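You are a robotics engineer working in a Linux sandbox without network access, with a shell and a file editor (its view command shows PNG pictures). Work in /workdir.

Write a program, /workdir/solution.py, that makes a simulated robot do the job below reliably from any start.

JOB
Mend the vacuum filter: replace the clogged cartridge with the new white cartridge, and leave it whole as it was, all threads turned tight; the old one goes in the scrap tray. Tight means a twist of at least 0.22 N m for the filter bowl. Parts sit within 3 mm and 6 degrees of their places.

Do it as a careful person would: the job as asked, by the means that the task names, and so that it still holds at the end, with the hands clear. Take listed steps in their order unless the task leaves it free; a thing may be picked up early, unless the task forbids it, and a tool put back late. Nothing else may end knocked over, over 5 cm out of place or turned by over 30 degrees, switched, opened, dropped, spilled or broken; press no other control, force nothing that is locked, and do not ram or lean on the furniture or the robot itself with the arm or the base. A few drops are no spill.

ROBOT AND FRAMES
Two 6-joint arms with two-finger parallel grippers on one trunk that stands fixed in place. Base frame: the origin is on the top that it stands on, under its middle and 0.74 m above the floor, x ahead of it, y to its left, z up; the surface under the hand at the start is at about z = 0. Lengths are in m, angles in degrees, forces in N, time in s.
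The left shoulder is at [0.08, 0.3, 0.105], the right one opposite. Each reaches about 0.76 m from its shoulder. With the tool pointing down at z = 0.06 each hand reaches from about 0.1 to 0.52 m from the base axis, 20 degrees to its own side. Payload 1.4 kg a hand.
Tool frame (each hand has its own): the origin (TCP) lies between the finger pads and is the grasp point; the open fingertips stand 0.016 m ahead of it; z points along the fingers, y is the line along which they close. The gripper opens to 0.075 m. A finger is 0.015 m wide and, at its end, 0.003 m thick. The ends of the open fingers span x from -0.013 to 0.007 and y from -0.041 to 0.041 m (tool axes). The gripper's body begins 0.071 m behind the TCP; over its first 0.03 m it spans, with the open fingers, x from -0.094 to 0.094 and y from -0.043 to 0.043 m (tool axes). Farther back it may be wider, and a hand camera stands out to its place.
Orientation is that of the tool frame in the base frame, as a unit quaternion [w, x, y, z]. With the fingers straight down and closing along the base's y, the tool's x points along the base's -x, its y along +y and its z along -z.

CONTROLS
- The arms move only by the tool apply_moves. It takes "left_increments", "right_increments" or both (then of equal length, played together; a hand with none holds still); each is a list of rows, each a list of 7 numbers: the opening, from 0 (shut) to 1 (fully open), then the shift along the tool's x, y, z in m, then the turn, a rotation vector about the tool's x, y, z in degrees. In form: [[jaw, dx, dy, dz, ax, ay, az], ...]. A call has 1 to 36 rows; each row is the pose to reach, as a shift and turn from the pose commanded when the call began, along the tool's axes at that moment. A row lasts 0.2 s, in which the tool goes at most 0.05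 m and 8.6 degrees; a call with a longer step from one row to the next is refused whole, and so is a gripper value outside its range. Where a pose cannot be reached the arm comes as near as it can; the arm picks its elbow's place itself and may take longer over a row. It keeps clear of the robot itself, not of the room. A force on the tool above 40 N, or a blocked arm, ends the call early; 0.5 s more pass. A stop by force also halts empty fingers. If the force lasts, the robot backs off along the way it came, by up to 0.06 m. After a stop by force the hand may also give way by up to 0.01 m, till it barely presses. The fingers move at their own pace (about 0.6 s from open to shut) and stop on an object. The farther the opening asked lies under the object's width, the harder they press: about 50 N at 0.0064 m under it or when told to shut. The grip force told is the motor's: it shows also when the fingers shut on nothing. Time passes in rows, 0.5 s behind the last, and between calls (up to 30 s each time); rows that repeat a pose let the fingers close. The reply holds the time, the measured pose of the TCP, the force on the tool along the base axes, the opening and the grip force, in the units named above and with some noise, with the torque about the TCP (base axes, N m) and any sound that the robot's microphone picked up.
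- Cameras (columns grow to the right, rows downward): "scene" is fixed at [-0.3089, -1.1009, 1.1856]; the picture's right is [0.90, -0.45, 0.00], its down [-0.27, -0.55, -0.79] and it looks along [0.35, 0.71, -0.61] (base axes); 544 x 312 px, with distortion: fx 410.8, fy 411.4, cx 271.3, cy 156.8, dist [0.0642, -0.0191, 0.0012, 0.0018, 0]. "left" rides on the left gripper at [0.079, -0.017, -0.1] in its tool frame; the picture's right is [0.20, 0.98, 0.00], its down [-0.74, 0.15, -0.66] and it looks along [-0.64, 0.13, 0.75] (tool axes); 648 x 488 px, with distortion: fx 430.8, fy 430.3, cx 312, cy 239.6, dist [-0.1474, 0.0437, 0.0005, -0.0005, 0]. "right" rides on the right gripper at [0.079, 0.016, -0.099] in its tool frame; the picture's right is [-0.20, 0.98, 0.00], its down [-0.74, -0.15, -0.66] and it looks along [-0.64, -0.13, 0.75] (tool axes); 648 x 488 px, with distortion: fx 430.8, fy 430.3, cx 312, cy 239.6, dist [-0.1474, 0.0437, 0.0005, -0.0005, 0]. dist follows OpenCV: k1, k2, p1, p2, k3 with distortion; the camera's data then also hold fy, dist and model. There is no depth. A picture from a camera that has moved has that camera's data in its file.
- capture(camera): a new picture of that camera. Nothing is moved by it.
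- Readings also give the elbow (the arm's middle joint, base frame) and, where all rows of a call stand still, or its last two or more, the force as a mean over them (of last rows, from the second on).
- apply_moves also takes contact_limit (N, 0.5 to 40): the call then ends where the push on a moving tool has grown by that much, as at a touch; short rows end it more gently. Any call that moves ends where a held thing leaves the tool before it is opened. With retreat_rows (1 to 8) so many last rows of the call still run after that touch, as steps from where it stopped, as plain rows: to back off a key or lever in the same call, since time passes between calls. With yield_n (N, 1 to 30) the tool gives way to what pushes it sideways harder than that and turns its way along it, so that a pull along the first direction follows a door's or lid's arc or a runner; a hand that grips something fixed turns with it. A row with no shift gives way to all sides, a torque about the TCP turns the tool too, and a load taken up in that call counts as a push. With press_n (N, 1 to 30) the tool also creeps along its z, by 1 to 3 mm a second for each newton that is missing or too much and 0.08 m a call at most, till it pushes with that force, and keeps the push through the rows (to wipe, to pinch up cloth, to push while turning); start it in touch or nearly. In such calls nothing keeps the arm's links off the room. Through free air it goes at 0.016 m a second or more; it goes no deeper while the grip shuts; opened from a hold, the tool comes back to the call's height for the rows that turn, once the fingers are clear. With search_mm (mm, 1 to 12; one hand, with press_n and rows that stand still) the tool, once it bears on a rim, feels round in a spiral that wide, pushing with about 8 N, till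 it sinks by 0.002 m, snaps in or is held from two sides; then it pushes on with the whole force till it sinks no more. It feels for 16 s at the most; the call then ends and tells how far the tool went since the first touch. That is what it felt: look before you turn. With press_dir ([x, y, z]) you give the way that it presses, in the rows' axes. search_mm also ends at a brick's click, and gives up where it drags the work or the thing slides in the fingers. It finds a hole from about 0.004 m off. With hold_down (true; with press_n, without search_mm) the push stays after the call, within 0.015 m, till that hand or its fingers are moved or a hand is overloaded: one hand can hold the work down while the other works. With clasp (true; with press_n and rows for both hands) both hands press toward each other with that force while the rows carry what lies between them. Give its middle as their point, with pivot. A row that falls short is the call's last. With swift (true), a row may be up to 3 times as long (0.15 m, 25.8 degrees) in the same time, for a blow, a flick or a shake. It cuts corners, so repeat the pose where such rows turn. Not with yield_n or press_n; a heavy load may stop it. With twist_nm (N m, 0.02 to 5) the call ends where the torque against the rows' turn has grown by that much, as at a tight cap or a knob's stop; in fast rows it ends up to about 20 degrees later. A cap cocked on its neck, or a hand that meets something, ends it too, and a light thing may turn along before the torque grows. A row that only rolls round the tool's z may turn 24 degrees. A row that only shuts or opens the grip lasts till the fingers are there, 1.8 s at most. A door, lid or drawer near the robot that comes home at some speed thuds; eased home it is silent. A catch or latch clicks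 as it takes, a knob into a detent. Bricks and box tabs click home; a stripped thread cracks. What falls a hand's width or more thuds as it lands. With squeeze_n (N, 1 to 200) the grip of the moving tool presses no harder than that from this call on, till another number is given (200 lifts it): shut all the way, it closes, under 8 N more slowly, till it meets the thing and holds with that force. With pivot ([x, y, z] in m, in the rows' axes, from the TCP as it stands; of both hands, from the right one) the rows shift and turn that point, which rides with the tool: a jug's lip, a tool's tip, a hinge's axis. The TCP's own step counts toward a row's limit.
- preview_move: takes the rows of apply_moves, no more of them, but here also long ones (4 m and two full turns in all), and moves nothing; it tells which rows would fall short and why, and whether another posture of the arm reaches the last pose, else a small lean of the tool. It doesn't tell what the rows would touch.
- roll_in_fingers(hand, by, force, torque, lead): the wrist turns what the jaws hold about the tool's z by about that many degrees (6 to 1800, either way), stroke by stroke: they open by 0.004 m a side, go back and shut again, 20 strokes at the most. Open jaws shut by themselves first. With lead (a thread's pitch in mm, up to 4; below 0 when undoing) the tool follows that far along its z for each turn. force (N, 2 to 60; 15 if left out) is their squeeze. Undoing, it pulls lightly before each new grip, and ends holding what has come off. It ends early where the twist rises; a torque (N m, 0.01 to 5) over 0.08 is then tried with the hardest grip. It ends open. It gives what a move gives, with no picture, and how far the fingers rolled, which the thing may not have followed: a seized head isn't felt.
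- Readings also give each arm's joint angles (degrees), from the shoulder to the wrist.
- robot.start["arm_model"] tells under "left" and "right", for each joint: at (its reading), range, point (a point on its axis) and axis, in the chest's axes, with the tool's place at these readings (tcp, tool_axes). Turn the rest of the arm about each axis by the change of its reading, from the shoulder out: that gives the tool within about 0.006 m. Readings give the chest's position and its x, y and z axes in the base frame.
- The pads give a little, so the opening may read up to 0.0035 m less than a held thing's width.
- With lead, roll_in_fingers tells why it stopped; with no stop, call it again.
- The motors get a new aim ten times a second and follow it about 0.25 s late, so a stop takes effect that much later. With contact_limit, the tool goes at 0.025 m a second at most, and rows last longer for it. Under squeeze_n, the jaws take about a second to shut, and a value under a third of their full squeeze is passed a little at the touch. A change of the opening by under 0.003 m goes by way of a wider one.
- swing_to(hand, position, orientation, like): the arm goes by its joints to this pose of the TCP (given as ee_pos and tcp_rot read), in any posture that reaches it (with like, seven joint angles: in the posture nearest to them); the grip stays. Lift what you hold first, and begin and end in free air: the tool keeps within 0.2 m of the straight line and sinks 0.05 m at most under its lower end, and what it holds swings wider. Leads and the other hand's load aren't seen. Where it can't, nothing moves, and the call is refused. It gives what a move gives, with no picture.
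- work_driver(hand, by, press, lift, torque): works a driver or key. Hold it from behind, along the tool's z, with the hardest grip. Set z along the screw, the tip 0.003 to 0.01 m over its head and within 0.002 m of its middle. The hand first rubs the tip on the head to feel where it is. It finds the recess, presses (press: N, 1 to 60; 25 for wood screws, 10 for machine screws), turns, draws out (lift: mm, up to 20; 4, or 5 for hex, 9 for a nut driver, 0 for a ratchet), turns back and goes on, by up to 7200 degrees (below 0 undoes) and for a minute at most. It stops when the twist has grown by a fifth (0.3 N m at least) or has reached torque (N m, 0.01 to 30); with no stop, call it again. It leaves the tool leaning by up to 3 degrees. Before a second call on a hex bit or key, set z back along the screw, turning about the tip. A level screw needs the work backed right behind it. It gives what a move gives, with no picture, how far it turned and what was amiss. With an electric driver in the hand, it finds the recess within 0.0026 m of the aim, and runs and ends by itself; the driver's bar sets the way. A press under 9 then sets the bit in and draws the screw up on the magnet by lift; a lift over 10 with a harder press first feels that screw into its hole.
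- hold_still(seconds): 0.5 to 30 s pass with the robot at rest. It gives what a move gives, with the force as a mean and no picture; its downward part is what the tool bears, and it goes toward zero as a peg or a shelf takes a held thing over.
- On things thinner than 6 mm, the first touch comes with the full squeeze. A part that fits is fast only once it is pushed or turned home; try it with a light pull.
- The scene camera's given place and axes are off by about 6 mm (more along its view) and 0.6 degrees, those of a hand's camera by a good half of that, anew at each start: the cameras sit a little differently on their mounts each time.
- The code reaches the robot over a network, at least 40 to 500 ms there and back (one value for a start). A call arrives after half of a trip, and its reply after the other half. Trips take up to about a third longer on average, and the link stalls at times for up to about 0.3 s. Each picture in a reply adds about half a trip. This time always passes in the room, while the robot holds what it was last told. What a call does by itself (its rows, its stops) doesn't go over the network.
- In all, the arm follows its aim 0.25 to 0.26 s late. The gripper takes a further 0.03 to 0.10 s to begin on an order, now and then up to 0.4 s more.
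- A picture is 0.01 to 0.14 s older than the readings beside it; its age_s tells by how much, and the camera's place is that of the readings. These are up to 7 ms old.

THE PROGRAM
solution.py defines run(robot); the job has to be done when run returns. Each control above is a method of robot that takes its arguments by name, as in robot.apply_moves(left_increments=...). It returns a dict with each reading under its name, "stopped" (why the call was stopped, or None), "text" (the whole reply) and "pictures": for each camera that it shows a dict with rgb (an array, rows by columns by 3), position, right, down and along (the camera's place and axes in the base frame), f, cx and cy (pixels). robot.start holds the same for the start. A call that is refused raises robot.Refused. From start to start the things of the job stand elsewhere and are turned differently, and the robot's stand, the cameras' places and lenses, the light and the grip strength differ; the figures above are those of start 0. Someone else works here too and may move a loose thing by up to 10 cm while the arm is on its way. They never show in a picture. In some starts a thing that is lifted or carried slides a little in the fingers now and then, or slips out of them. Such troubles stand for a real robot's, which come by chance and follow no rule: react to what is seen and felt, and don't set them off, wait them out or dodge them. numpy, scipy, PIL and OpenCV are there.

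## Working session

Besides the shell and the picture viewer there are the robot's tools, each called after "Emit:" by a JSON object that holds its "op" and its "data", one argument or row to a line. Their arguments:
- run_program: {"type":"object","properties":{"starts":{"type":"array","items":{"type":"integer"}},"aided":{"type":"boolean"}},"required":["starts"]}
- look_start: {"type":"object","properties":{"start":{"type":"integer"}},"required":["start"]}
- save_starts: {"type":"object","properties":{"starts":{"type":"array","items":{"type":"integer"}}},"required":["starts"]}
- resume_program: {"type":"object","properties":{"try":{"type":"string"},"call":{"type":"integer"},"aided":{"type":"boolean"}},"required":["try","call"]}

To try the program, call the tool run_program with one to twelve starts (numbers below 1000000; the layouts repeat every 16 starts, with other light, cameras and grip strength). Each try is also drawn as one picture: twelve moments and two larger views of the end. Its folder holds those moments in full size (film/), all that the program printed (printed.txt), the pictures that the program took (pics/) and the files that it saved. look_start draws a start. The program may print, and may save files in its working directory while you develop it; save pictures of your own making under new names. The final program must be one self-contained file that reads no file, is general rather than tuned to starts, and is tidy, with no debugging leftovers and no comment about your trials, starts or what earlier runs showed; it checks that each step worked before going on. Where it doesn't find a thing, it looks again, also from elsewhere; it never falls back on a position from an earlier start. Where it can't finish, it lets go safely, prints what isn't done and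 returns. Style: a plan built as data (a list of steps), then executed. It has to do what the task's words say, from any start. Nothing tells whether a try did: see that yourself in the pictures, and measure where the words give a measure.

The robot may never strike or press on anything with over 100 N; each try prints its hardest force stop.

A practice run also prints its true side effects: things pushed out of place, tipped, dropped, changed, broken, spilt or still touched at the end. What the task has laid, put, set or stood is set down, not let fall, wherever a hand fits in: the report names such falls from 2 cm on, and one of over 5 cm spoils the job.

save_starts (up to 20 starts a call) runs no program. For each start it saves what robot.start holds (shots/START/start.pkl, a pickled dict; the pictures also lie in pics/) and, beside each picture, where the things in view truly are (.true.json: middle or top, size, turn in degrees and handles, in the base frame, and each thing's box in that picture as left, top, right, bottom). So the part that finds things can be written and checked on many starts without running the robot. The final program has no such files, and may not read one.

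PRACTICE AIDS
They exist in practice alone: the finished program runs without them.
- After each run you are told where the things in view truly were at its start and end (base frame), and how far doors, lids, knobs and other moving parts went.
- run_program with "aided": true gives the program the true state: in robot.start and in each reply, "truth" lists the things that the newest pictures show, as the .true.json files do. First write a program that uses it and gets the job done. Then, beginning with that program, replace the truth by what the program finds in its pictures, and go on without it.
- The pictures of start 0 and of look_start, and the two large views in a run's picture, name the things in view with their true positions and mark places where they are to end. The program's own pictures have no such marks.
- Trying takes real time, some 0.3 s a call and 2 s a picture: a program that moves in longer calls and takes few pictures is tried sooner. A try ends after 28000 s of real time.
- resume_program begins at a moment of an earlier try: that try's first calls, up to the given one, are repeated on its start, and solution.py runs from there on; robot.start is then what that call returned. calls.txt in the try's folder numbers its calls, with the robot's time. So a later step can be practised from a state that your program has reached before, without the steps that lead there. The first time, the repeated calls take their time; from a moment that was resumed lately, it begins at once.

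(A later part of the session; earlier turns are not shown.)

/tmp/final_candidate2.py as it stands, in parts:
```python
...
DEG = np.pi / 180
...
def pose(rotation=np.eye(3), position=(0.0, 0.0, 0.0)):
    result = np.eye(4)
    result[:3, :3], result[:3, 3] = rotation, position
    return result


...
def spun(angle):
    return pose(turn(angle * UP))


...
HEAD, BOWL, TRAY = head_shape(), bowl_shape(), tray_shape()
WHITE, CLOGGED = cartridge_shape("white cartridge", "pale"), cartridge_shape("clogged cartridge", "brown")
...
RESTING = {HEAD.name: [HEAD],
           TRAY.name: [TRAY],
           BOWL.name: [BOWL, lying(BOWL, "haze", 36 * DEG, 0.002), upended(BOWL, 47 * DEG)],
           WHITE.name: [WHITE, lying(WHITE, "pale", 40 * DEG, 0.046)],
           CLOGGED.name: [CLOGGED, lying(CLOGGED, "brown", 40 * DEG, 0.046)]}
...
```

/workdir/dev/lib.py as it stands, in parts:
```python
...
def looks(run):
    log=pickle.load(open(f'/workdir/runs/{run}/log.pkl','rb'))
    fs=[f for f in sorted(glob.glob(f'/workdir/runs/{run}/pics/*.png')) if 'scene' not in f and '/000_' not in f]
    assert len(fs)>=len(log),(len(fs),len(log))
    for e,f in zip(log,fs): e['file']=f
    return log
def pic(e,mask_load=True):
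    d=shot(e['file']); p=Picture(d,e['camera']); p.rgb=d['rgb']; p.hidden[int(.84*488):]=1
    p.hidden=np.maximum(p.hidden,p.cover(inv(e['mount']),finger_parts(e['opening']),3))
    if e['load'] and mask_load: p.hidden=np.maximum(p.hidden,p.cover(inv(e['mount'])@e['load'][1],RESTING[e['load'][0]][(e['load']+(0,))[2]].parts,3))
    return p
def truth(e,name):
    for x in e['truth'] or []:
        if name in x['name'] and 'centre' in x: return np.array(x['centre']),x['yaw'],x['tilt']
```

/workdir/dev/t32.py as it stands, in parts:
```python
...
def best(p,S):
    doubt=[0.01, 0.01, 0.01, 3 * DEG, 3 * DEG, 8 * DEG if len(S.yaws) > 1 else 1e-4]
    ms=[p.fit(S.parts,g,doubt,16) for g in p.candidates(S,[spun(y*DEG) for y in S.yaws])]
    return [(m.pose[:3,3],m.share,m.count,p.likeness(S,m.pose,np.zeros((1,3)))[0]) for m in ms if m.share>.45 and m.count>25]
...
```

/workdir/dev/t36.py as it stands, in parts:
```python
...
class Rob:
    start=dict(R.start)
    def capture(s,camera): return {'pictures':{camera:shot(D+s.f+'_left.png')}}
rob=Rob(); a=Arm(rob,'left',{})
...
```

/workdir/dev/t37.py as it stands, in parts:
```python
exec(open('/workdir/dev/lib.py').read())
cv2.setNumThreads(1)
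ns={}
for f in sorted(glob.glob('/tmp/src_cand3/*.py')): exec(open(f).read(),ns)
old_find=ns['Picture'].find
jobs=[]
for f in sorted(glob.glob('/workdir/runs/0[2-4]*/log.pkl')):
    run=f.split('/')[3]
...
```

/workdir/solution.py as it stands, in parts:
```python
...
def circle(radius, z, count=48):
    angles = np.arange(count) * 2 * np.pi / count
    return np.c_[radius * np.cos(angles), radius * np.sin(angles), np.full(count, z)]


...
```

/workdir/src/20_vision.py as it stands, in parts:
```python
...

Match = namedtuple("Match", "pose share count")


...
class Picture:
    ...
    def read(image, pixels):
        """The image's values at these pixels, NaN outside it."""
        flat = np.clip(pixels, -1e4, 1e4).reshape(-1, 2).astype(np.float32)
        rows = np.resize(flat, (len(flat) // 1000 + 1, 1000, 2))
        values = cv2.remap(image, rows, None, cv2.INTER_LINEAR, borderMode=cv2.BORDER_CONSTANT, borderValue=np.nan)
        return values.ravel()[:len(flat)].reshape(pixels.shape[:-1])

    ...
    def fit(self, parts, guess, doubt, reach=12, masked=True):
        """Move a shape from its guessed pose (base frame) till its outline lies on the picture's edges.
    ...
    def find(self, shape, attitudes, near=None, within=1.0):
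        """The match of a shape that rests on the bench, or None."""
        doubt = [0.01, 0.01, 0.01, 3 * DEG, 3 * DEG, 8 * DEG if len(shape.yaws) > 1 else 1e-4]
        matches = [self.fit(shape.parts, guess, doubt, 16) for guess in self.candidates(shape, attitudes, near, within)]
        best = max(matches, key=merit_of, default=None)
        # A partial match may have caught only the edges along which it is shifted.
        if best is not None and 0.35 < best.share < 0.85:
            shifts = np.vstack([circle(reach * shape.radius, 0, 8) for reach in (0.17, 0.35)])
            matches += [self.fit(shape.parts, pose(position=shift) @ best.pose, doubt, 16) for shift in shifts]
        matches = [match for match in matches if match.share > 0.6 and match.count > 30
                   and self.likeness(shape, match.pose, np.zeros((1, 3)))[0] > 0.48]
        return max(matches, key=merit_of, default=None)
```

View /tmp/o.png

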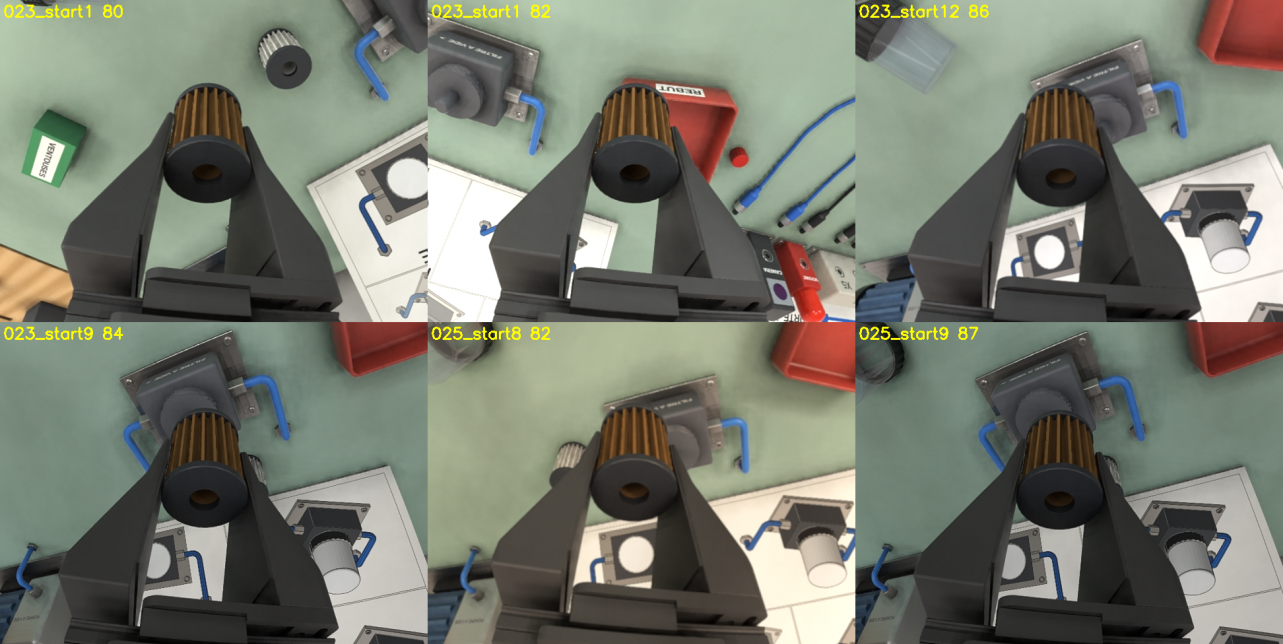

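```bash
cd /workdir && cat > dev/t38.py <<'E'
exec(open('/workdir/dev/lib.py').read())
import random
cv2.setNumThreads(1)
ns={}
for f in sorted(glob.glob('/tmp/src_cand3/*.py')): exec(open(f).read(),ns)
old_find=ns['Picture'].find
jobs=[]
for f in sorted(glob.glob('/workdir/runs/0[2-4]*/log.pkl')):
    run=f.split('/')[3]
    try: L=looks(run)
    except Exception: continue
    if len(L)>200 or not L or not L[0].get('truth') or int(run[:3]) in (42,43,44): continue
    jobs+=[(e,run) for e in L if 'mount' in e and not e.get('load') and e['tool'][2,3]>.14]
random.seed(5); random.shuffle(jobs); t0=time.time(); n=same=0
for e,run in jobs[int(sys.argv[1])::2]:
    if time.time()-t0>480: break
    p=pic(e); n+=1
    for key,S in (('white',WHITE),('bowl',BOWL),('bowl',RESTING[BOWL.name][2]),('clog',CLOGGED),('tray',TRAY),(None,HEAD)):
        A=[spun(y*DEG) for y in S.yaws]; b=p.find(S,A)
        if b is None: continue
        a=old_find(p,S,A)
        if a is not None and norm((a.pose-b.pose)[:3,3])<.002: same+=1; continue
        t=truth(e,key) if key else None
        print(run,e['n'],S.name[:6],'up' if S.body[2,2]>0 else 'down',a and '%.2f %d'%a[1:],'-> %.2f %d'%b[1:],(b.pose[:3,3]*1000).round(),'true',t and ((t[0]*1000).round(),t[2]),flush=True)
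print('pictures',n,'same',same)
E
for i in 0 1; do OMP_NUM_THREADS=1 OPENBLAS_NUM_THREADS=1 python dev/t38.py $i > /tmp/t38_$i.out 2>&1 & done; wait; cat /tmp/t38_*.out | cut -c1-150 | head -70
```

```text
020_start0 5 scrap  up None -> 1.00 93 [269. 259.   1.] true (array([263., 241.,  18.]), 0)
046_start52 211 filter up None -> 0.61 75 [ 470. -325.    1.] true None
046_start52 196 scrap  up None -> 0.94 50 [334. 241.  -7.] true (array([325., 279.,  18.]), 0)
021_start13 206 scrap  up 0.78 62 -> 0.81 64 [254. 358.   3.] true (array([250., 367.,  18.]), 0)
021_start5 201 scrap  up None -> 1.00 84 [312. 311.  -7.] true (array([309., 321.,  18.]), 0)
021_start13 140 scrap  up 0.85 73 -> 0.85 74 [252. 352.   8.] true (array([250., 367.,  18.]), 0)
046_start52 380 filter up None -> 0.60 68 [ 464. -328.   -3.] true None
021_start13 259 scrap  up 0.81 66 -> 0.83 67 [252. 358.   3.] true (array([250., 367.,  18.]), 0)
021_start13 259 filter up 0.74 108 -> 0.80 114 [316. 190.   2.] true None
021_start13 317 scrap  up 0.80 66 -> 0.81 66 [253. 359.   3.] true (array([250., 367.,  18.]), 0)
046_start52 217 scrap  up 0.75 33 -> 0.79 33 [333. 224.  -6.] true (array([325., 279.,  18.]), 0)
046_start52 217 filter up 0.77 57 -> 0.78 57 [322.  57.  -6.] true None
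021_start13 339 scrap  up 0.80 66 -> 0.81 66 [251. 359.   4.] true (array([250., 367.,  18.]), 0)
041_start53 151 scrap  up None -> 1.00 85 [306. 315.  -6.] true (array([309., 321.,  18.]), 0)
046_start52 277 scrap  up 0.76 35 -> 0.78 35 [326. 204.   5.] true (array([325., 279.,  18.]), 0)
046_start52 277 filter up 0.79 56 -> 0.84 62 [330.  67. -14.] true None
021_start13 5 scrap  up None -> 1.00 74 [234. 365.   1.] true (array([250., 366.,  18.]), 0)
045_start53 257 filter up 0.71 52 -> 0.82 56 [333. 144.   4.] true None
pictures 188 same 291
047_start23 104 bowl up 0.84 52 -> 0.86 54 [170.  65.   4.] true (array([177.,  81.,  34.]), 0)
046_start52 182 filter up None -> 0.61 77 [ 455. -327.   10.] true None
046_start52 188 scrap  up 0.75 33 -> 0.93 41 [338. 235. -12.] true (array([325., 279.,  18.]), 0)
046_start52 517 scrap  up None -> 1.00 85 [311. 286.   1.] true (array([325., 279.,  18.]), 0)
020_start0 72 scrap  up None -> 1.00 90 [275. 251.  -3.] true (array([263., 241.,  18.]), 0)
046_start46 96 scrap  up None -> 1.00 102 [249. 316.   2.] true (array([259., 322.,  18.]), 0)
023_start12 126 scrap  up 0.82 36 -> 0.98 42 [279. 358.   1.] true (array([280., 372.,  18.]), 0)
023_start12 126 filter up None -> 0.88 59 [315. 194.  -5.] true None
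046_start48 228 scrap  up None -> 1.00 90 [273. 250.  -4.] true (array([263., 241.,  18.]), 0)
048_start46 5 scrap  up 0.83 85 -> 0.99 103 [252. 297.  -1.] true (array([259., 322.,  18.]), 0)
021_start13 519 scrap  up 0.82 68 -> 0.83 68 [252. 359.   3.] true (array([250., 367.,  18.]), 0)
047_start54 135 filter up 0.84 141 -> 0.85 142 [332. 195.  -1.] true None
045_start53 249 scrap  up None -> 1.00 86 [310. 314. -14.] true (array([309., 321.,  18.]), 0)
046_start52 382 filter up None -> 0.70 71 [325.  81. -16.] true None
047_start48 79 scrap  up None -> 1.00 90 [274. 251.  -4.] true (array([263., 241.,  18.]), 0)
021_start5 10 scrap  up None -> 0.96 81 [313. 295.  -5.] true (array([309., 321.,  18.]), 0)
046_start51 5 scrap  up None -> 1.00 101 [256. 356.  -0.] true (array([260., 352.,  18.]), 0)
045_start47 3 scrap  up None -> 1.00 71 [283. 365. -12.] true (array([270., 371.,  18.]), 0)
047_start26 5 scrap  up None -> 0.88 66 [284. 273.  -0.] true (array([289., 266.,  18.]), 0)
041_start53 80 scrap  up None -> 1.00 84 [305. 313.  -8.] true (array([309., 321.,  18.]), 0)
020_start0 146 scrap  up None -> 1.00 91 [277. 250.  -8.] true (array([263., 242.,  18.]), 0)
047_start23 258 scrap  up None -> 1.00 86 [259. 218.  -6.] true (array([258., 231.,  18.]), 0)
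041_start50 136 scrap  up None -> 1.00 60 [261. 364.  -5.] true (array([258., 361.,  18.]), 0)
047_start26 276 scrap  up None -> 0.95 73 [293. 274.  -9.] true (array([289., 266.,  18.]), 0)
048_start47 3 scrap  up None -> 1.00 71 [283. 365. -12.] true (array([270., 371.,  18.]), 0)
pictures 191 same 276
```

```bash
cd /workdir && python - <<'E'
def sub(f,a,b):
    s=open(f).read(); assert s.count(a)==1,(f,a,s.count(a)); open(f,'w').write(s.replace(a,b))
sub('src/20_vision.py','''        if best is not None and 0.35 < best.share < 0.85:
            shifts = np.vstack([circle(reach * shape.radius, 0, 8) for reach in (0.17, 0.35)])
            matches += [self.fit(shape.parts, pose(position=shift) @ best.pose, doubt, 16) for shift in shifts]
''','''        if best is not None and 0.35 < best.share < FULL_SHARE:
            shifts = np.vstack([circle(reach * shape.radius, 0, 8) for reach in (0.17, 0.35)])
            shifted = [self.fit(shape.parts, pose(position=shift) @ best.pose, doubt, 16) for shift in shifts]
            matches += [match for match in shifted if match.share > FULL_SHARE]
''')
sub('src/20_vision.py','''Match = namedtuple("Match", "pose share count")
''','''# A match tells how many of a shape's outline points lie on an edge, and what share of those in sight that is.
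Match = namedtuple("Match", "pose share count")
FULL_SHARE = 0.85
''')
E
python dev/t36.py | tail -2
sed -i 's/>480: break/>400: break/' dev/t38.py
for i in 0 1; do OMP_NUM_THREADS=1 OPENBLAS_NUM_THREADS=1 python dev/t38.py $i > /tmp/t38_$i.out 2>&1 & done; wait; cat /tmp/t38_*.out | grep -v scrap | cut -c1-150; grep -c scrap /tmp/t38_*.out
./build.sh && awk 'length>120' solution.py && cp solution.py /tmp/final_candidate3.py && rm -rf /tmp/src_cand4 && cp -r src /tmp/src_cand4 && md5sum solution.py
```

```text
132 [288.2 266.4  -0. ] [ 0.9  0.1 13.9] (0.994535519125683, 182) tool [265.4 261.6  83.9]
level [288.4 265.1   0. ] [ 0.1 -1.9  0. ] -0.9160573422840571 [265.4 261.6  83.9]
046_start52 277 filter up 0.79 56 -> 0.85 57 [321.  55.  -3.] true None
pictures 160 same 253
047_start23 104 bowl up 0.84 52 -> 0.86 54 [170.  65.   4.] true (array([177.,  81.,  34.]), 0)
023_start12 126 filter up None -> 0.88 59 [315. 194.  -5.] true None
047_start54 135 filter up 0.84 141 -> 0.85 142 [332. 195.  -1.] true None
pictures 168 same 241
/tmp/t38_0.out:5
/tmp/t38_1.out:16
1304 solution.py
605dbdb09731ac215468e2c41a872573  solution.py
```

Emit:
{"op": "run_program", "data": {
  "starts": [352012,368013,384014,400015,432000,448001,464002,480003,496004,512005,528006,592010]
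}}

```text
start 352012: the program ran to its end; ended at 443 s after 209 calls; force stops 0; side effects: none; picture: runs/050_start352012/film.png
truly, at the start (base frame, m): white cartridge middle [0.198, 0.068, 0.024], turned 115.0 degrees; filter bowl middle [0.32, 0.2, 0.074], turned -90.0 degrees; clogged cartridge middle [0.32, 0.2, 0.076], turned -90.0 degrees; scrap tray top [0.28, 0.372, 0.004], turned -116.0 degrees; scrap tray middle [0.28, 0.372, 0.018], turned -116.0 degrees; leaflet middle [0.563, 0.173, 0.133], turned -87.0 degrees; red cap middle [0.31, 0.495, 0.008], turned -180.0 degrees; blue plug middle [0.37, 0.554, 0.008], turned -90.0 degrees; suction cup pack middle [0.18, -0.16, 0.018], turned -80.0 degrees; blue lead middle [0.254, 0.598, 0.003]; blue plug middle [0.37, 0.642, 0.008], turned -90.0 degrees
truly, at the end (base frame, m): white cartridge middle [0.32, 0.2, 0.076], turned 174.0 degrees; filter bowl middle [0.32, 0.2, 0.074], turned -67.0 degrees; clogged cartridge middle [0.279, 0.372, 0.028], turned -49.0 degrees; scrap tray top [0.28, 0.372, 0.004], turned -116.0 degrees; scrap tray middle [0.28, 0.372, 0.018], turned -116.0 degrees; leaflet middle [0.563, 0.173, 0.133], turned -87.0 degrees; suction cup pack middle [0.18, -0.16, 0.018], turned -80.0 degrees; red cap middle [0.31, 0.495, 0.008], turned -180.0 degrees; blue lead middle [0.254, 0.598, 0.003]
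The filter is mended.

start 368013: the program ran to its end; ended at 431 s after 221 calls; force stops 0; side effects: none; picture: runs/050_start368013/film.png
truly, at the start (base frame, m): white cartridge middle [0.259, 0.046, 0.024], turned 16.0 degrees; filter bowl middle [0.32, 0.2, 0.074], turned -90.0 degrees; clogged cartridge middle [0.32, 0.2, 0.076], turned -90.0 degrees; scrap tray top [0.25, 0.366, 0.004], turned -68.0 degrees; scrap tray middle [0.25, 0.366, 0.018], turned -68.0 degrees; leaflet middle [0.587, 0.164, 0.133], turned -83.0 degrees; red cap middle [0.31, 0.495, 0.008], turned -180.0 degrees; suction cup pack middle [0.18, -0.16, 0.018], turned -80.0 degrees; blue lead middle [0.254, 0.598, 0.003]; blue plug middle [0.37, 0.642, 0.008], turned -90.0 degrees; black plug middle [0.37, 0.69, 0.008], turned -90.0 degrees
truly, at the end (base frame, m): white cartridge middle [0.32, 0.2, 0.076], turned 20.0 degrees; filter bowl middle [0.32, 0.2, 0.074], turned -92.0 degrees; clogged cartridge middle [0.248, 0.366, 0.028], turned -51.0 degrees; scrap tray top [0.25, 0.366, 0.004], turned -68.0 degrees; scrap tray middle [0.25, 0.366, 0.018], turned -68.0 degrees; suction cup pack middle [0.18, -0.16, 0.018], turned -80.0 degrees; leaflet middle [0.587, 0.164, 0.133], turned -83.0 degrees; blue plug middle [0.37, 0.554, 0.008], turned -90.0 degrees; blue lead middle [0.254, 0.598, 0.003]
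fit the white cartridge: the white cartridge is no longer where it was
The filter is mended.

start 384014: the program ran to its end; ended at 459 s after 231 calls; force stops 0; side effects: none; picture: runs/050_start384014/film.png
truly, at the start (base frame, m): white cartridge middle [0.247, 0.103, 0.024], turned 50.0 degrees; filter bowl middle [0.32, 0.2, 0.074], turned -90.0 degrees; clogged cartridge middle [0.32, 0.2, 0.076], turned -90.0 degrees; scrap tray top [0.259, 0.322, 0.004], turned -74.0 degrees; scrap tray middle [0.259, 0.322, 0.018], turned -74.0 degrees; leaflet middle [0.564, 0.167, 0.133], turned -103.0 degrees; red cap middle [0.31, 0.495, 0.008], turned -180.0 degrees; blue plug middle [0.37, 0.554, 0.008], turned -90.0 degrees; suction cup pack middle [0.18, -0.16, 0.018], turned -80.0 degrees; blue lead middle [0.254, 0.598, 0.003]; blue plug middle [0.37, 0.642, 0.008], turned -90.0 degrees
truly, at the end (base frame, m): white cartridge middle [0.32, 0.2, 0.076], turned 29.0 degrees; filter bowl middle [0.32, 0.2, 0.074], turned 66.0 degrees; clogged cartridge middle [0.258, 0.321, 0.028], turned -60.0 degrees; scrap tray top [0.259, 0.322, 0.004], turned -74.0 degrees; scrap tray middle [0.259, 0.322, 0.018], turned -74.0 degrees; leaflet middle [0.564, 0.167, 0.133], turned -103.0 degrees; suction cup pack middle [0.18, -0.16, 0.018], turned -80.0 degrees; red cap middle [0.31, 0.495, 0.008], turned -180.0 degrees; blue plug middle [0.37, 0.554, 0.008], turned -90.0 degrees; blue lead middle [0.254, 0.598, 0.003]
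fit the white cartridge: the white cartridge is no longer where it was
The filter is mended.

start 400015: the program ran to its end; ended at 416 s after 216 calls; force stops 0; side effects: none; picture: runs/050_start400015/film.png
truly, at the start (base frame, m): white cartridge middle [0.28, 0.087, 0.024], turned 64.0 degrees; filter bowl middle [0.27, 0.2, 0.074], turned -90.0 degrees; clogged cartridge middle [0.27, 0.2, 0.076], turned -90.0 degrees; scrap tray top [0.27, 0.371, 0.004], turned -82.0 degrees; scrap tray middle [0.27, 0.371, 0.018], turned -82.0 degrees; leaflet middle [0.486, 0.27, 0.133], turned -97.0 degrees; red cap middle [0.26, 0.495, 0.008], turned -180.0 degrees; blue plug middle [0.32, 0.554, 0.008], turned -90.0 degrees; blue lead middle [0.204, 0.598, 0.003]
truly, at the end (base frame, m): white cartridge middle [0.27, 0.2, 0.076], turned 111.0 degrees; filter bowl middle [0.27, 0.2, 0.074], turned -23.0 degrees; clogged cartridge middle [0.267, 0.372, 0.028], turned -50.0 degrees; scrap tray top [0.27, 0.371, 0.004], turned -82.0 degrees; scrap tray middle [0.27, 0.371, 0.018], turned -82.0 degrees; leaflet middle [0.486, 0.27, 0.133], turned -97.0 degrees; red cap middle [0.26, 0.495, 0.008], turned -180.0 degrees; blue plug middle [0.32, 0.554, 0.008], turned -90.0 degrees; blue lead middle [0.204, 0.598, 0.003]
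The filter is mended.

start 432000: the program ran to its end; ended at 404 s after 204 calls; force stops 0; side effects: none; picture: runs/050_start432000/film.png
truly, at the start (base frame, m): white cartridge middle [0.2, 0.012, 0.024], turned -123.0 degrees; filter bowl middle [0.32, 0.1, 0.074], turned -90.0 degrees; clogged cartridge middle [0.32, 0.1, 0.076], turned -90.0 degrees; scrap tray top [0.263, 0.241, 0.004], turned -85.0 degrees; red cap middle [0.31, 0.395, 0.008], turned -180.0 degrees; scrap tray middle [0.263, 0.241, 0.018], turned -85.0 degrees; blue plug middle [0.37, 0.454, 0.008], turned -90.0 degrees; suction cup pack middle [0.18, -0.26, 0.018], turned -80.0 degrees; leaflet middle [0.58, 0.092, 0.133], turned -86.0 degrees; blue plug middle [0.37, 0.542, 0.008], turned -90.0 degrees; blue lead middle [0.254, 0.498, 0.003]; black plug middle [0.37, 0.59, 0.008], turned -90.0 degrees; black lead middle [0.254, 0.634, 0.003]; black plug middle [0.37, 0.678, 0.008], turned -90.0 degrees
truly, at the end (base frame, m): white cartridge middle [0.32, 0.1, 0.076], turned -77.0 degrees; filter bowl middle [0.32, 0.1, 0.074], turned -155.0 degrees; clogged cartridge middle [0.263, 0.242, 0.028], turned -69.0 degrees; scrap tray top [0.263, 0.241, 0.004], turned -85.0 degrees; scrap tray middle [0.263, 0.241, 0.018], turned -85.0 degrees; suction cup pack middle [0.18, -0.26, 0.018], turned -80.0 degrees; leaflet middle [0.58, 0.092, 0.133], turned -86.0 degrees; red cap middle [0.31, 0.395, 0.008], turned -180.0 degrees; blue plug middle [0.37, 0.454, 0.008], turned -90.0 degrees; blue lead middle [0.254, 0.498, 0.003]; blue plug middle [0.37, 0.542, 0.008], turned -90.0 degrees
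The filter is mended.

start 448001: the program ran to its end; ended at 454 s after 218 calls; force stops 0; side effects: none; picture: runs/050_start448001/film.png
truly, at the start (base frame, m): white cartridge middle [0.28, 0.079, 0.024], turned 154.0 degrees; filter bowl middle [0.32, 0.2, 0.074], turned -90.0 degrees; clogged cartridge middle [0.32, 0.2, 0.076], turned -90.0 degrees; scrap tray top [0.311, 0.401, 0.004], turned -74.0 degrees; scrap tray middle [0.311, 0.401, 0.018], turned -74.0 degrees; leaflet middle [0.567, 0.195, 0.133], turned -95.0 degrees; suction cup pack middle [0.18, -0.16, 0.018], turned -80.0 degrees; blue lead middle [0.254, 0.598, 0.003]
truly, at the end (base frame, m): white cartridge middle [0.32, 0.2, 0.076], turned 139.0 degrees; filter bowl middle [0.32, 0.2, 0.074], turned -32.0 degrees; clogged cartridge middle [0.31, 0.401, 0.028], turned -44.0 degrees; scrap tray top [0.311, 0.401, 0.004], turned -74.0 degrees; scrap tray middle [0.311, 0.401, 0.018], turned -74.0 degrees; suction cup pack middle [0.18, -0.16, 0.018], turned -80.0 degrees; leaflet middle [0.567, 0.195, 0.133], turned -95.0 degrees; red cap middle [0.31, 0.495, 0.008], turned -180.0 degrees; blue plug middle [0.37, 0.554, 0.008], turned -90.0 degrees; blue lead middle [0.254, 0.598, 0.003]
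The filter is mended.

start 464002: the program ran to its end; ended at 491 s after 224 calls; force stops 0; side effects: none; picture: runs/050_start464002/film.png
truly, at the start (base frame, m): white cartridge middle [0.269, 0.031, 0.024], turned -62.0 degrees; filter bowl middle [0.27, 0.2, 0.074], turned -90.0 degrees; clogged cartridge middle [0.27, 0.2, 0.076], turned -90.0 degrees; scrap tray top [0.258, 0.361, 0.004], turned -96.0 degrees; scrap tray middle [0.258, 0.361, 0.018], turned -96.0 degrees; leaflet middle [0.452, 0.208, 0.133], turned -94.0 degrees; red cap middle [0.26, 0.495, 0.008], turned -180.0 degrees; blue plug middle [0.32, 0.554, 0.008], turned -90.0 degrees; suction cup pack middle [0.13, -0.16, 0.018], turned -80.0 degrees; blue lead middle [0.204, 0.598, 0.003]
truly, at the end (base frame, m): white cartridge middle [0.27, 0.2, 0.076], turned -13.0 degrees; filter bowl middle [0.27, 0.2, 0.074], turned -89.0 degrees; clogged cartridge middle [0.259, 0.36, 0.028], turned -55.0 degrees; scrap tray top [0.258, 0.361, 0.004], turned -96.0 degrees; scrap tray middle [0.258, 0.361, 0.018], turned -96.0 degrees; leaflet middle [0.452, 0.208, 0.133], turned -94.0 degrees; red cap middle [0.26, 0.495, 0.008], turned -180.0 degrees; suction cup pack middle [0.13, -0.16, 0.018], turned -80.0 degrees; blue plug middle [0.32, 0.554, 0.008], turned -90.0 degrees; blue lead middle [0.204, 0.598, 0.003]
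The filter is mended.

start 480003: the program ran to its end; ended at 459 s after 220 calls; force stops 0; side effects: none; picture: runs/050_start480003/film.png
truly, at the start (base frame, m): white cartridge middle [0.308, 0.053, 0.024], turned -168.0 degrees; filter bowl middle [0.32, 0.2, 0.074], turned -90.0 degrees; clogged cartridge middle [0.32, 0.2, 0.076], turned -90.0 degrees; scrap tray top [0.26, 0.352, 0.004], turned -111.0 degrees; leaflet middle [0.584, 0.296, 0.133], turned -94.0 degrees; scrap tray middle [0.26, 0.352, 0.018], turned -111.0 degrees; suction cup pack middle [0.18, -0.16, 0.018], turned -80.0 degrees; blue lead middle [0.254, 0.598, 0.003]; fitting pack middle [0.21, -0.675, 0.014], turned -95.0 degrees; label feeder middle [0.396, -0.735, 0.038], turned -90.0 degrees
truly, at the end (base frame, m): white cartridge middle [0.32, 0.2, 0.076], turned 176.0 degrees; filter bowl middle [0.32, 0.2, 0.074], turned -23.0 degrees; clogged cartridge middle [0.26, 0.351, 0.028], turned -57.0 degrees; scrap tray top [0.26, 0.352, 0.004], turned -111.0 degrees; scrap tray middle [0.26, 0.352, 0.018], turned -111.0 degrees; suction cup pack middle [0.18, -0.16, 0.018], turned -80.0 degrees; leaflet middle [0.584, 0.296, 0.133], turned -94.0 degrees; blue plug middle [0.37, 0.554, 0.008], turned -90.0 degrees; blue lead middle [0.254, 0.598, 0.003]; fitting pack middle [0.21, -0.675, 0.014], turned -95.0 degrees; label feeder middle [0.396, -0.735, 0.038], turned -90.0 degrees
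The filter is mended.

start 496004: the program ran to its end; ended at 503 s after 222 calls; force stops 0; side effects: none; picture: runs/050_start496004/film.png
truly, at the start (base frame, m): white cartridge middle [0.393, 0.065, 0.024], turned -118.0 degrees; filter bowl middle [0.32, 0.1, 0.074], turned -90.0 degrees; clogged cartridge middle [0.32, 0.1, 0.076], turned -90.0 degrees; scrap tray top [0.321, 0.272, 0.004], turned -102.0 degrees; scrap tray middle [0.321, 0.272, 0.018], turned -102.0 degrees; red cap middle [0.31, 0.395, 0.008], turned -180.0 degrees; blue plug middle [0.37, 0.454, 0.008], turned -90.0 degrees; leaflet middle [0.561, 0.133, 0.133], turned -84.0 degrees; suction cup pack middle [0.18, -0.26, 0.018], turned -80.0 degrees; blue plug middle [0.37, 0.542, 0.008], turned -90.0 degrees; blue lead middle [0.254, 0.498, 0.003]; black lead middle [0.254, 0.634, 0.003]
truly, at the end (base frame, m): white cartridge middle [0.32, 0.1, 0.076], turned 120.0 degrees; filter bowl middle [0.32, 0.1, 0.074], turned -74.0 degrees; clogged cartridge middle [0.321, 0.273, 0.028], turned -57.0 degrees; scrap tray top [0.321, 0.272, 0.004], turned -102.0 degrees; scrap tray middle [0.321, 0.272, 0.018], turned -102.0 degrees; suction cup pack middle [0.18, -0.26, 0.018], turned -80.0 degrees; leaflet middle [0.561, 0.133, 0.133], turned -84.0 degrees; red cap middle [0.31, 0.395, 0.008], turned -180.0 degrees; blue plug middle [0.37, 0.454, 0.008], turned -90.0 degrees; blue lead middle [0.254, 0.498, 0.003]
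The filter is mended.

start 512005: the program ran to its end; ended at 449 s after 223 calls; force stops 0; side effects: none; picture: runs/050_start512005/film.png
truly, at the start (base frame, m): white cartridge middle [0.219, 0.221, 0.024], turned 0.0 degrees; filter bowl middle [0.32, 0.15, 0.074], turned -90.0 degrees; clogged cartridge middle [0.32, 0.15, 0.076], turned -90.0 degrees; scrap tray top [0.309, 0.321, 0.004], turned -88.0 degrees; scrap tray middle [0.309, 0.321, 0.018], turned -88.0 degrees; red cap middle [0.31, 0.445, 0.008], turned -180.0 degrees; blue plug middle [0.37, 0.504, 0.008], turned -90.0 degrees; leaflet middle [0.581, 0.137, 0.133], turned -94.0 degrees; suction cup pack middle [0.18, -0.21, 0.018], turned -80.0 degrees; blue lead middle [0.254, 0.548, 0.003]; blue plug middle [0.37, 0.592, 0.008], turned -90.0 degrees; black plug middle [0.37, 0.64, 0.008], turned -90.0 degrees; black lead middle [0.254, 0.684, 0.003]
truly, at the end (base frame, m): white cartridge middle [0.32, 0.15, 0.076], turned 38.0 degrees; filter bowl middle [0.32, 0.15, 0.074], turned -90.0 degrees; clogged cartridge middle [0.308, 0.321, 0.028], turned -51.0 degrees; scrap tray top [0.309, 0.321, 0.004], turned -88.0 degrees; scrap tray middle [0.309, 0.321, 0.018], turned -88.0 degrees; suction cup pack middle [0.18, -0.21, 0.018], turned -80.0 degrees; leaflet middle [0.581, 0.137, 0.133], turned -94.0 degrees; red cap middle [0.31, 0.445, 0.008], turned -180.0 degrees; blue plug middle [0.37, 0.504, 0.008], turned -90.0 degrees; blue lead middle [0.254, 0.548, 0.003]
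The filter is mended.

start 528006: the program ran to its end; ended at 474 s after 230 calls; force stops 0; side effects: none; picture: runs/050_start528006/film.png
truly, at the start (base frame, m): white cartridge middle [0.426, 0.01, 0.024], turned 121.0 degrees; filter bowl middle [0.32, 0.2, 0.074], turned -90.0 degrees; clogged cartridge middle [0.32, 0.2, 0.076], turned -90.0 degrees; scrap tray middle [0.266, 0.339, 0.018], turned -100.0 degrees; leaflet middle [0.593, 0.27, 0.133], turned -92.0 degrees; red cap middle [0.31, 0.495, 0.008], turned -180.0 degrees; suction cup pack middle [0.18, -0.16, 0.018], turned -80.0 degrees; blue plug middle [0.37, 0.554, 0.008], turned -90.0 degrees; blue lead middle [0.254, 0.598, 0.003]; blue plug middle [0.37, 0.642, 0.008], turned -90.0 degrees; black plug middle [0.37, 0.69, 0.008], turned -90.0 degrees; fitting pack middle [0.21, -0.675, 0.014], turned -95.0 degrees; label feeder middle [0.396, -0.735, 0.038], turned -90.0 degrees
truly, at the end (base frame, m): white cartridge middle [0.32, 0.2, 0.076], turned 19.0 degrees; filter bowl middle [0.32, 0.2, 0.074], turned -90.0 degrees; clogged cartridge middle [0.267, 0.34, 0.028], turned -59.0 degrees; scrap tray top [0.266, 0.339, 0.004], turned -100.0 degrees; scrap tray middle [0.266, 0.339, 0.018], turned -100.0 degrees; suction cup pack middle [0.18, -0.16, 0.018], turned -80.0 degrees; red cap middle [0.31, 0.495, 0.008], turned -180.0 degrees; leaflet middle [0.593, 0.27, 0.133], turned -92.0 degrees; blue plug middle [0.37, 0.554, 0.008], turned -90.0 degrees; blue lead middle [0.254, 0.598, 0.003]; fitting pack middle [0.21, -0.675, 0.014], turned -95.0 degrees; label feeder middle [0.396, -0.735, 0.038], turned -90.0 degrees
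The filter is mended.

start 592010: the program ran to its end; ended at 484 s after 247 calls; force stops 0; side effects: none; picture: runs/050_start592010/film.png
truly, at the start (base frame, m): white cartridge middle [0.344, -0.152, 0.024], turned -100.0 degrees; filter bowl middle [0.32, 0.1, 0.074], turned -90.0 degrees; clogged cartridge middle [0.32, 0.1, 0.076], turned -90.0 degrees; scrap tray top [0.289, 0.266, 0.004], turned -77.0 degrees; scrap tray middle [0.289, 0.266, 0.018], turned -77.0 degrees; red cap middle [0.31, 0.395, 0.008], turned -180.0 degrees; blue plug middle [0.37, 0.454, 0.008], turned -90.0 degrees; leaflet middle [0.522, 0.066, 0.133], turned -96.0 degrees; blue plug middle [0.37, 0.542, 0.008], turned -90.0 degrees; blue lead middle [0.254, 0.498, 0.003]; black plug middle [0.37, 0.59, 0.008], turned -90.0 degrees; black lead middle [0.254, 0.634, 0.003]; black plug middle [0.37, 0.678, 0.008], turned -90.0 degrees
truly, at the end (base frame, m): white cartridge middle [0.32, 0.1, 0.076], turned -44.0 degrees; filter bowl middle [0.32, 0.1, 0.074], turned -169.0 degrees; clogged cartridge middle [0.288, 0.267, 0.028], turned -61.0 degrees; scrap tray top [0.289, 0.266, 0.004], turned -77.0 degrees; scrap tray middle [0.289, 0.266, 0.018], turned -77.0 degrees; leaflet middle [0.522, 0.066, 0.133], turned -96.0 degrees; red cap middle [0.31, 0.395, 0.008], turned -180.0 degrees; blue plug middle [0.37, 0.454, 0.008], turned -90.0 degrees; blue lead middle [0.254, 0.498, 0.003]
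The filter is mended.
```

```bash
cd /workdir && md5sum solution.py /tmp/final_candidate3.py && wc -l solution.py && ls && ls -d run*/* 2>/dev/null | tail -15; ls tries 2>/dev/null | tail -15
```

```text
605dbdb09731ac215468e2c41a872573  solution.py
605dbdb09731ac215468e2c41a872573  /tmp/final_candidate3.py
1304 solution.py
__pycache__
build.sh
dev
pics
runs
shots
solution.py
src
start0
runs/049_start48002
runs/049_start71203
runs/049_start96004
runs/050_start352012
runs/050_start368013
runs/050_start384014
runs/050_start400015
runs/050_start432000
runs/050_start448001
runs/050_start464002
runs/050_start480003
runs/050_start496004
runs/050_start512005
runs/050_start528006
runs/050_start592010
```

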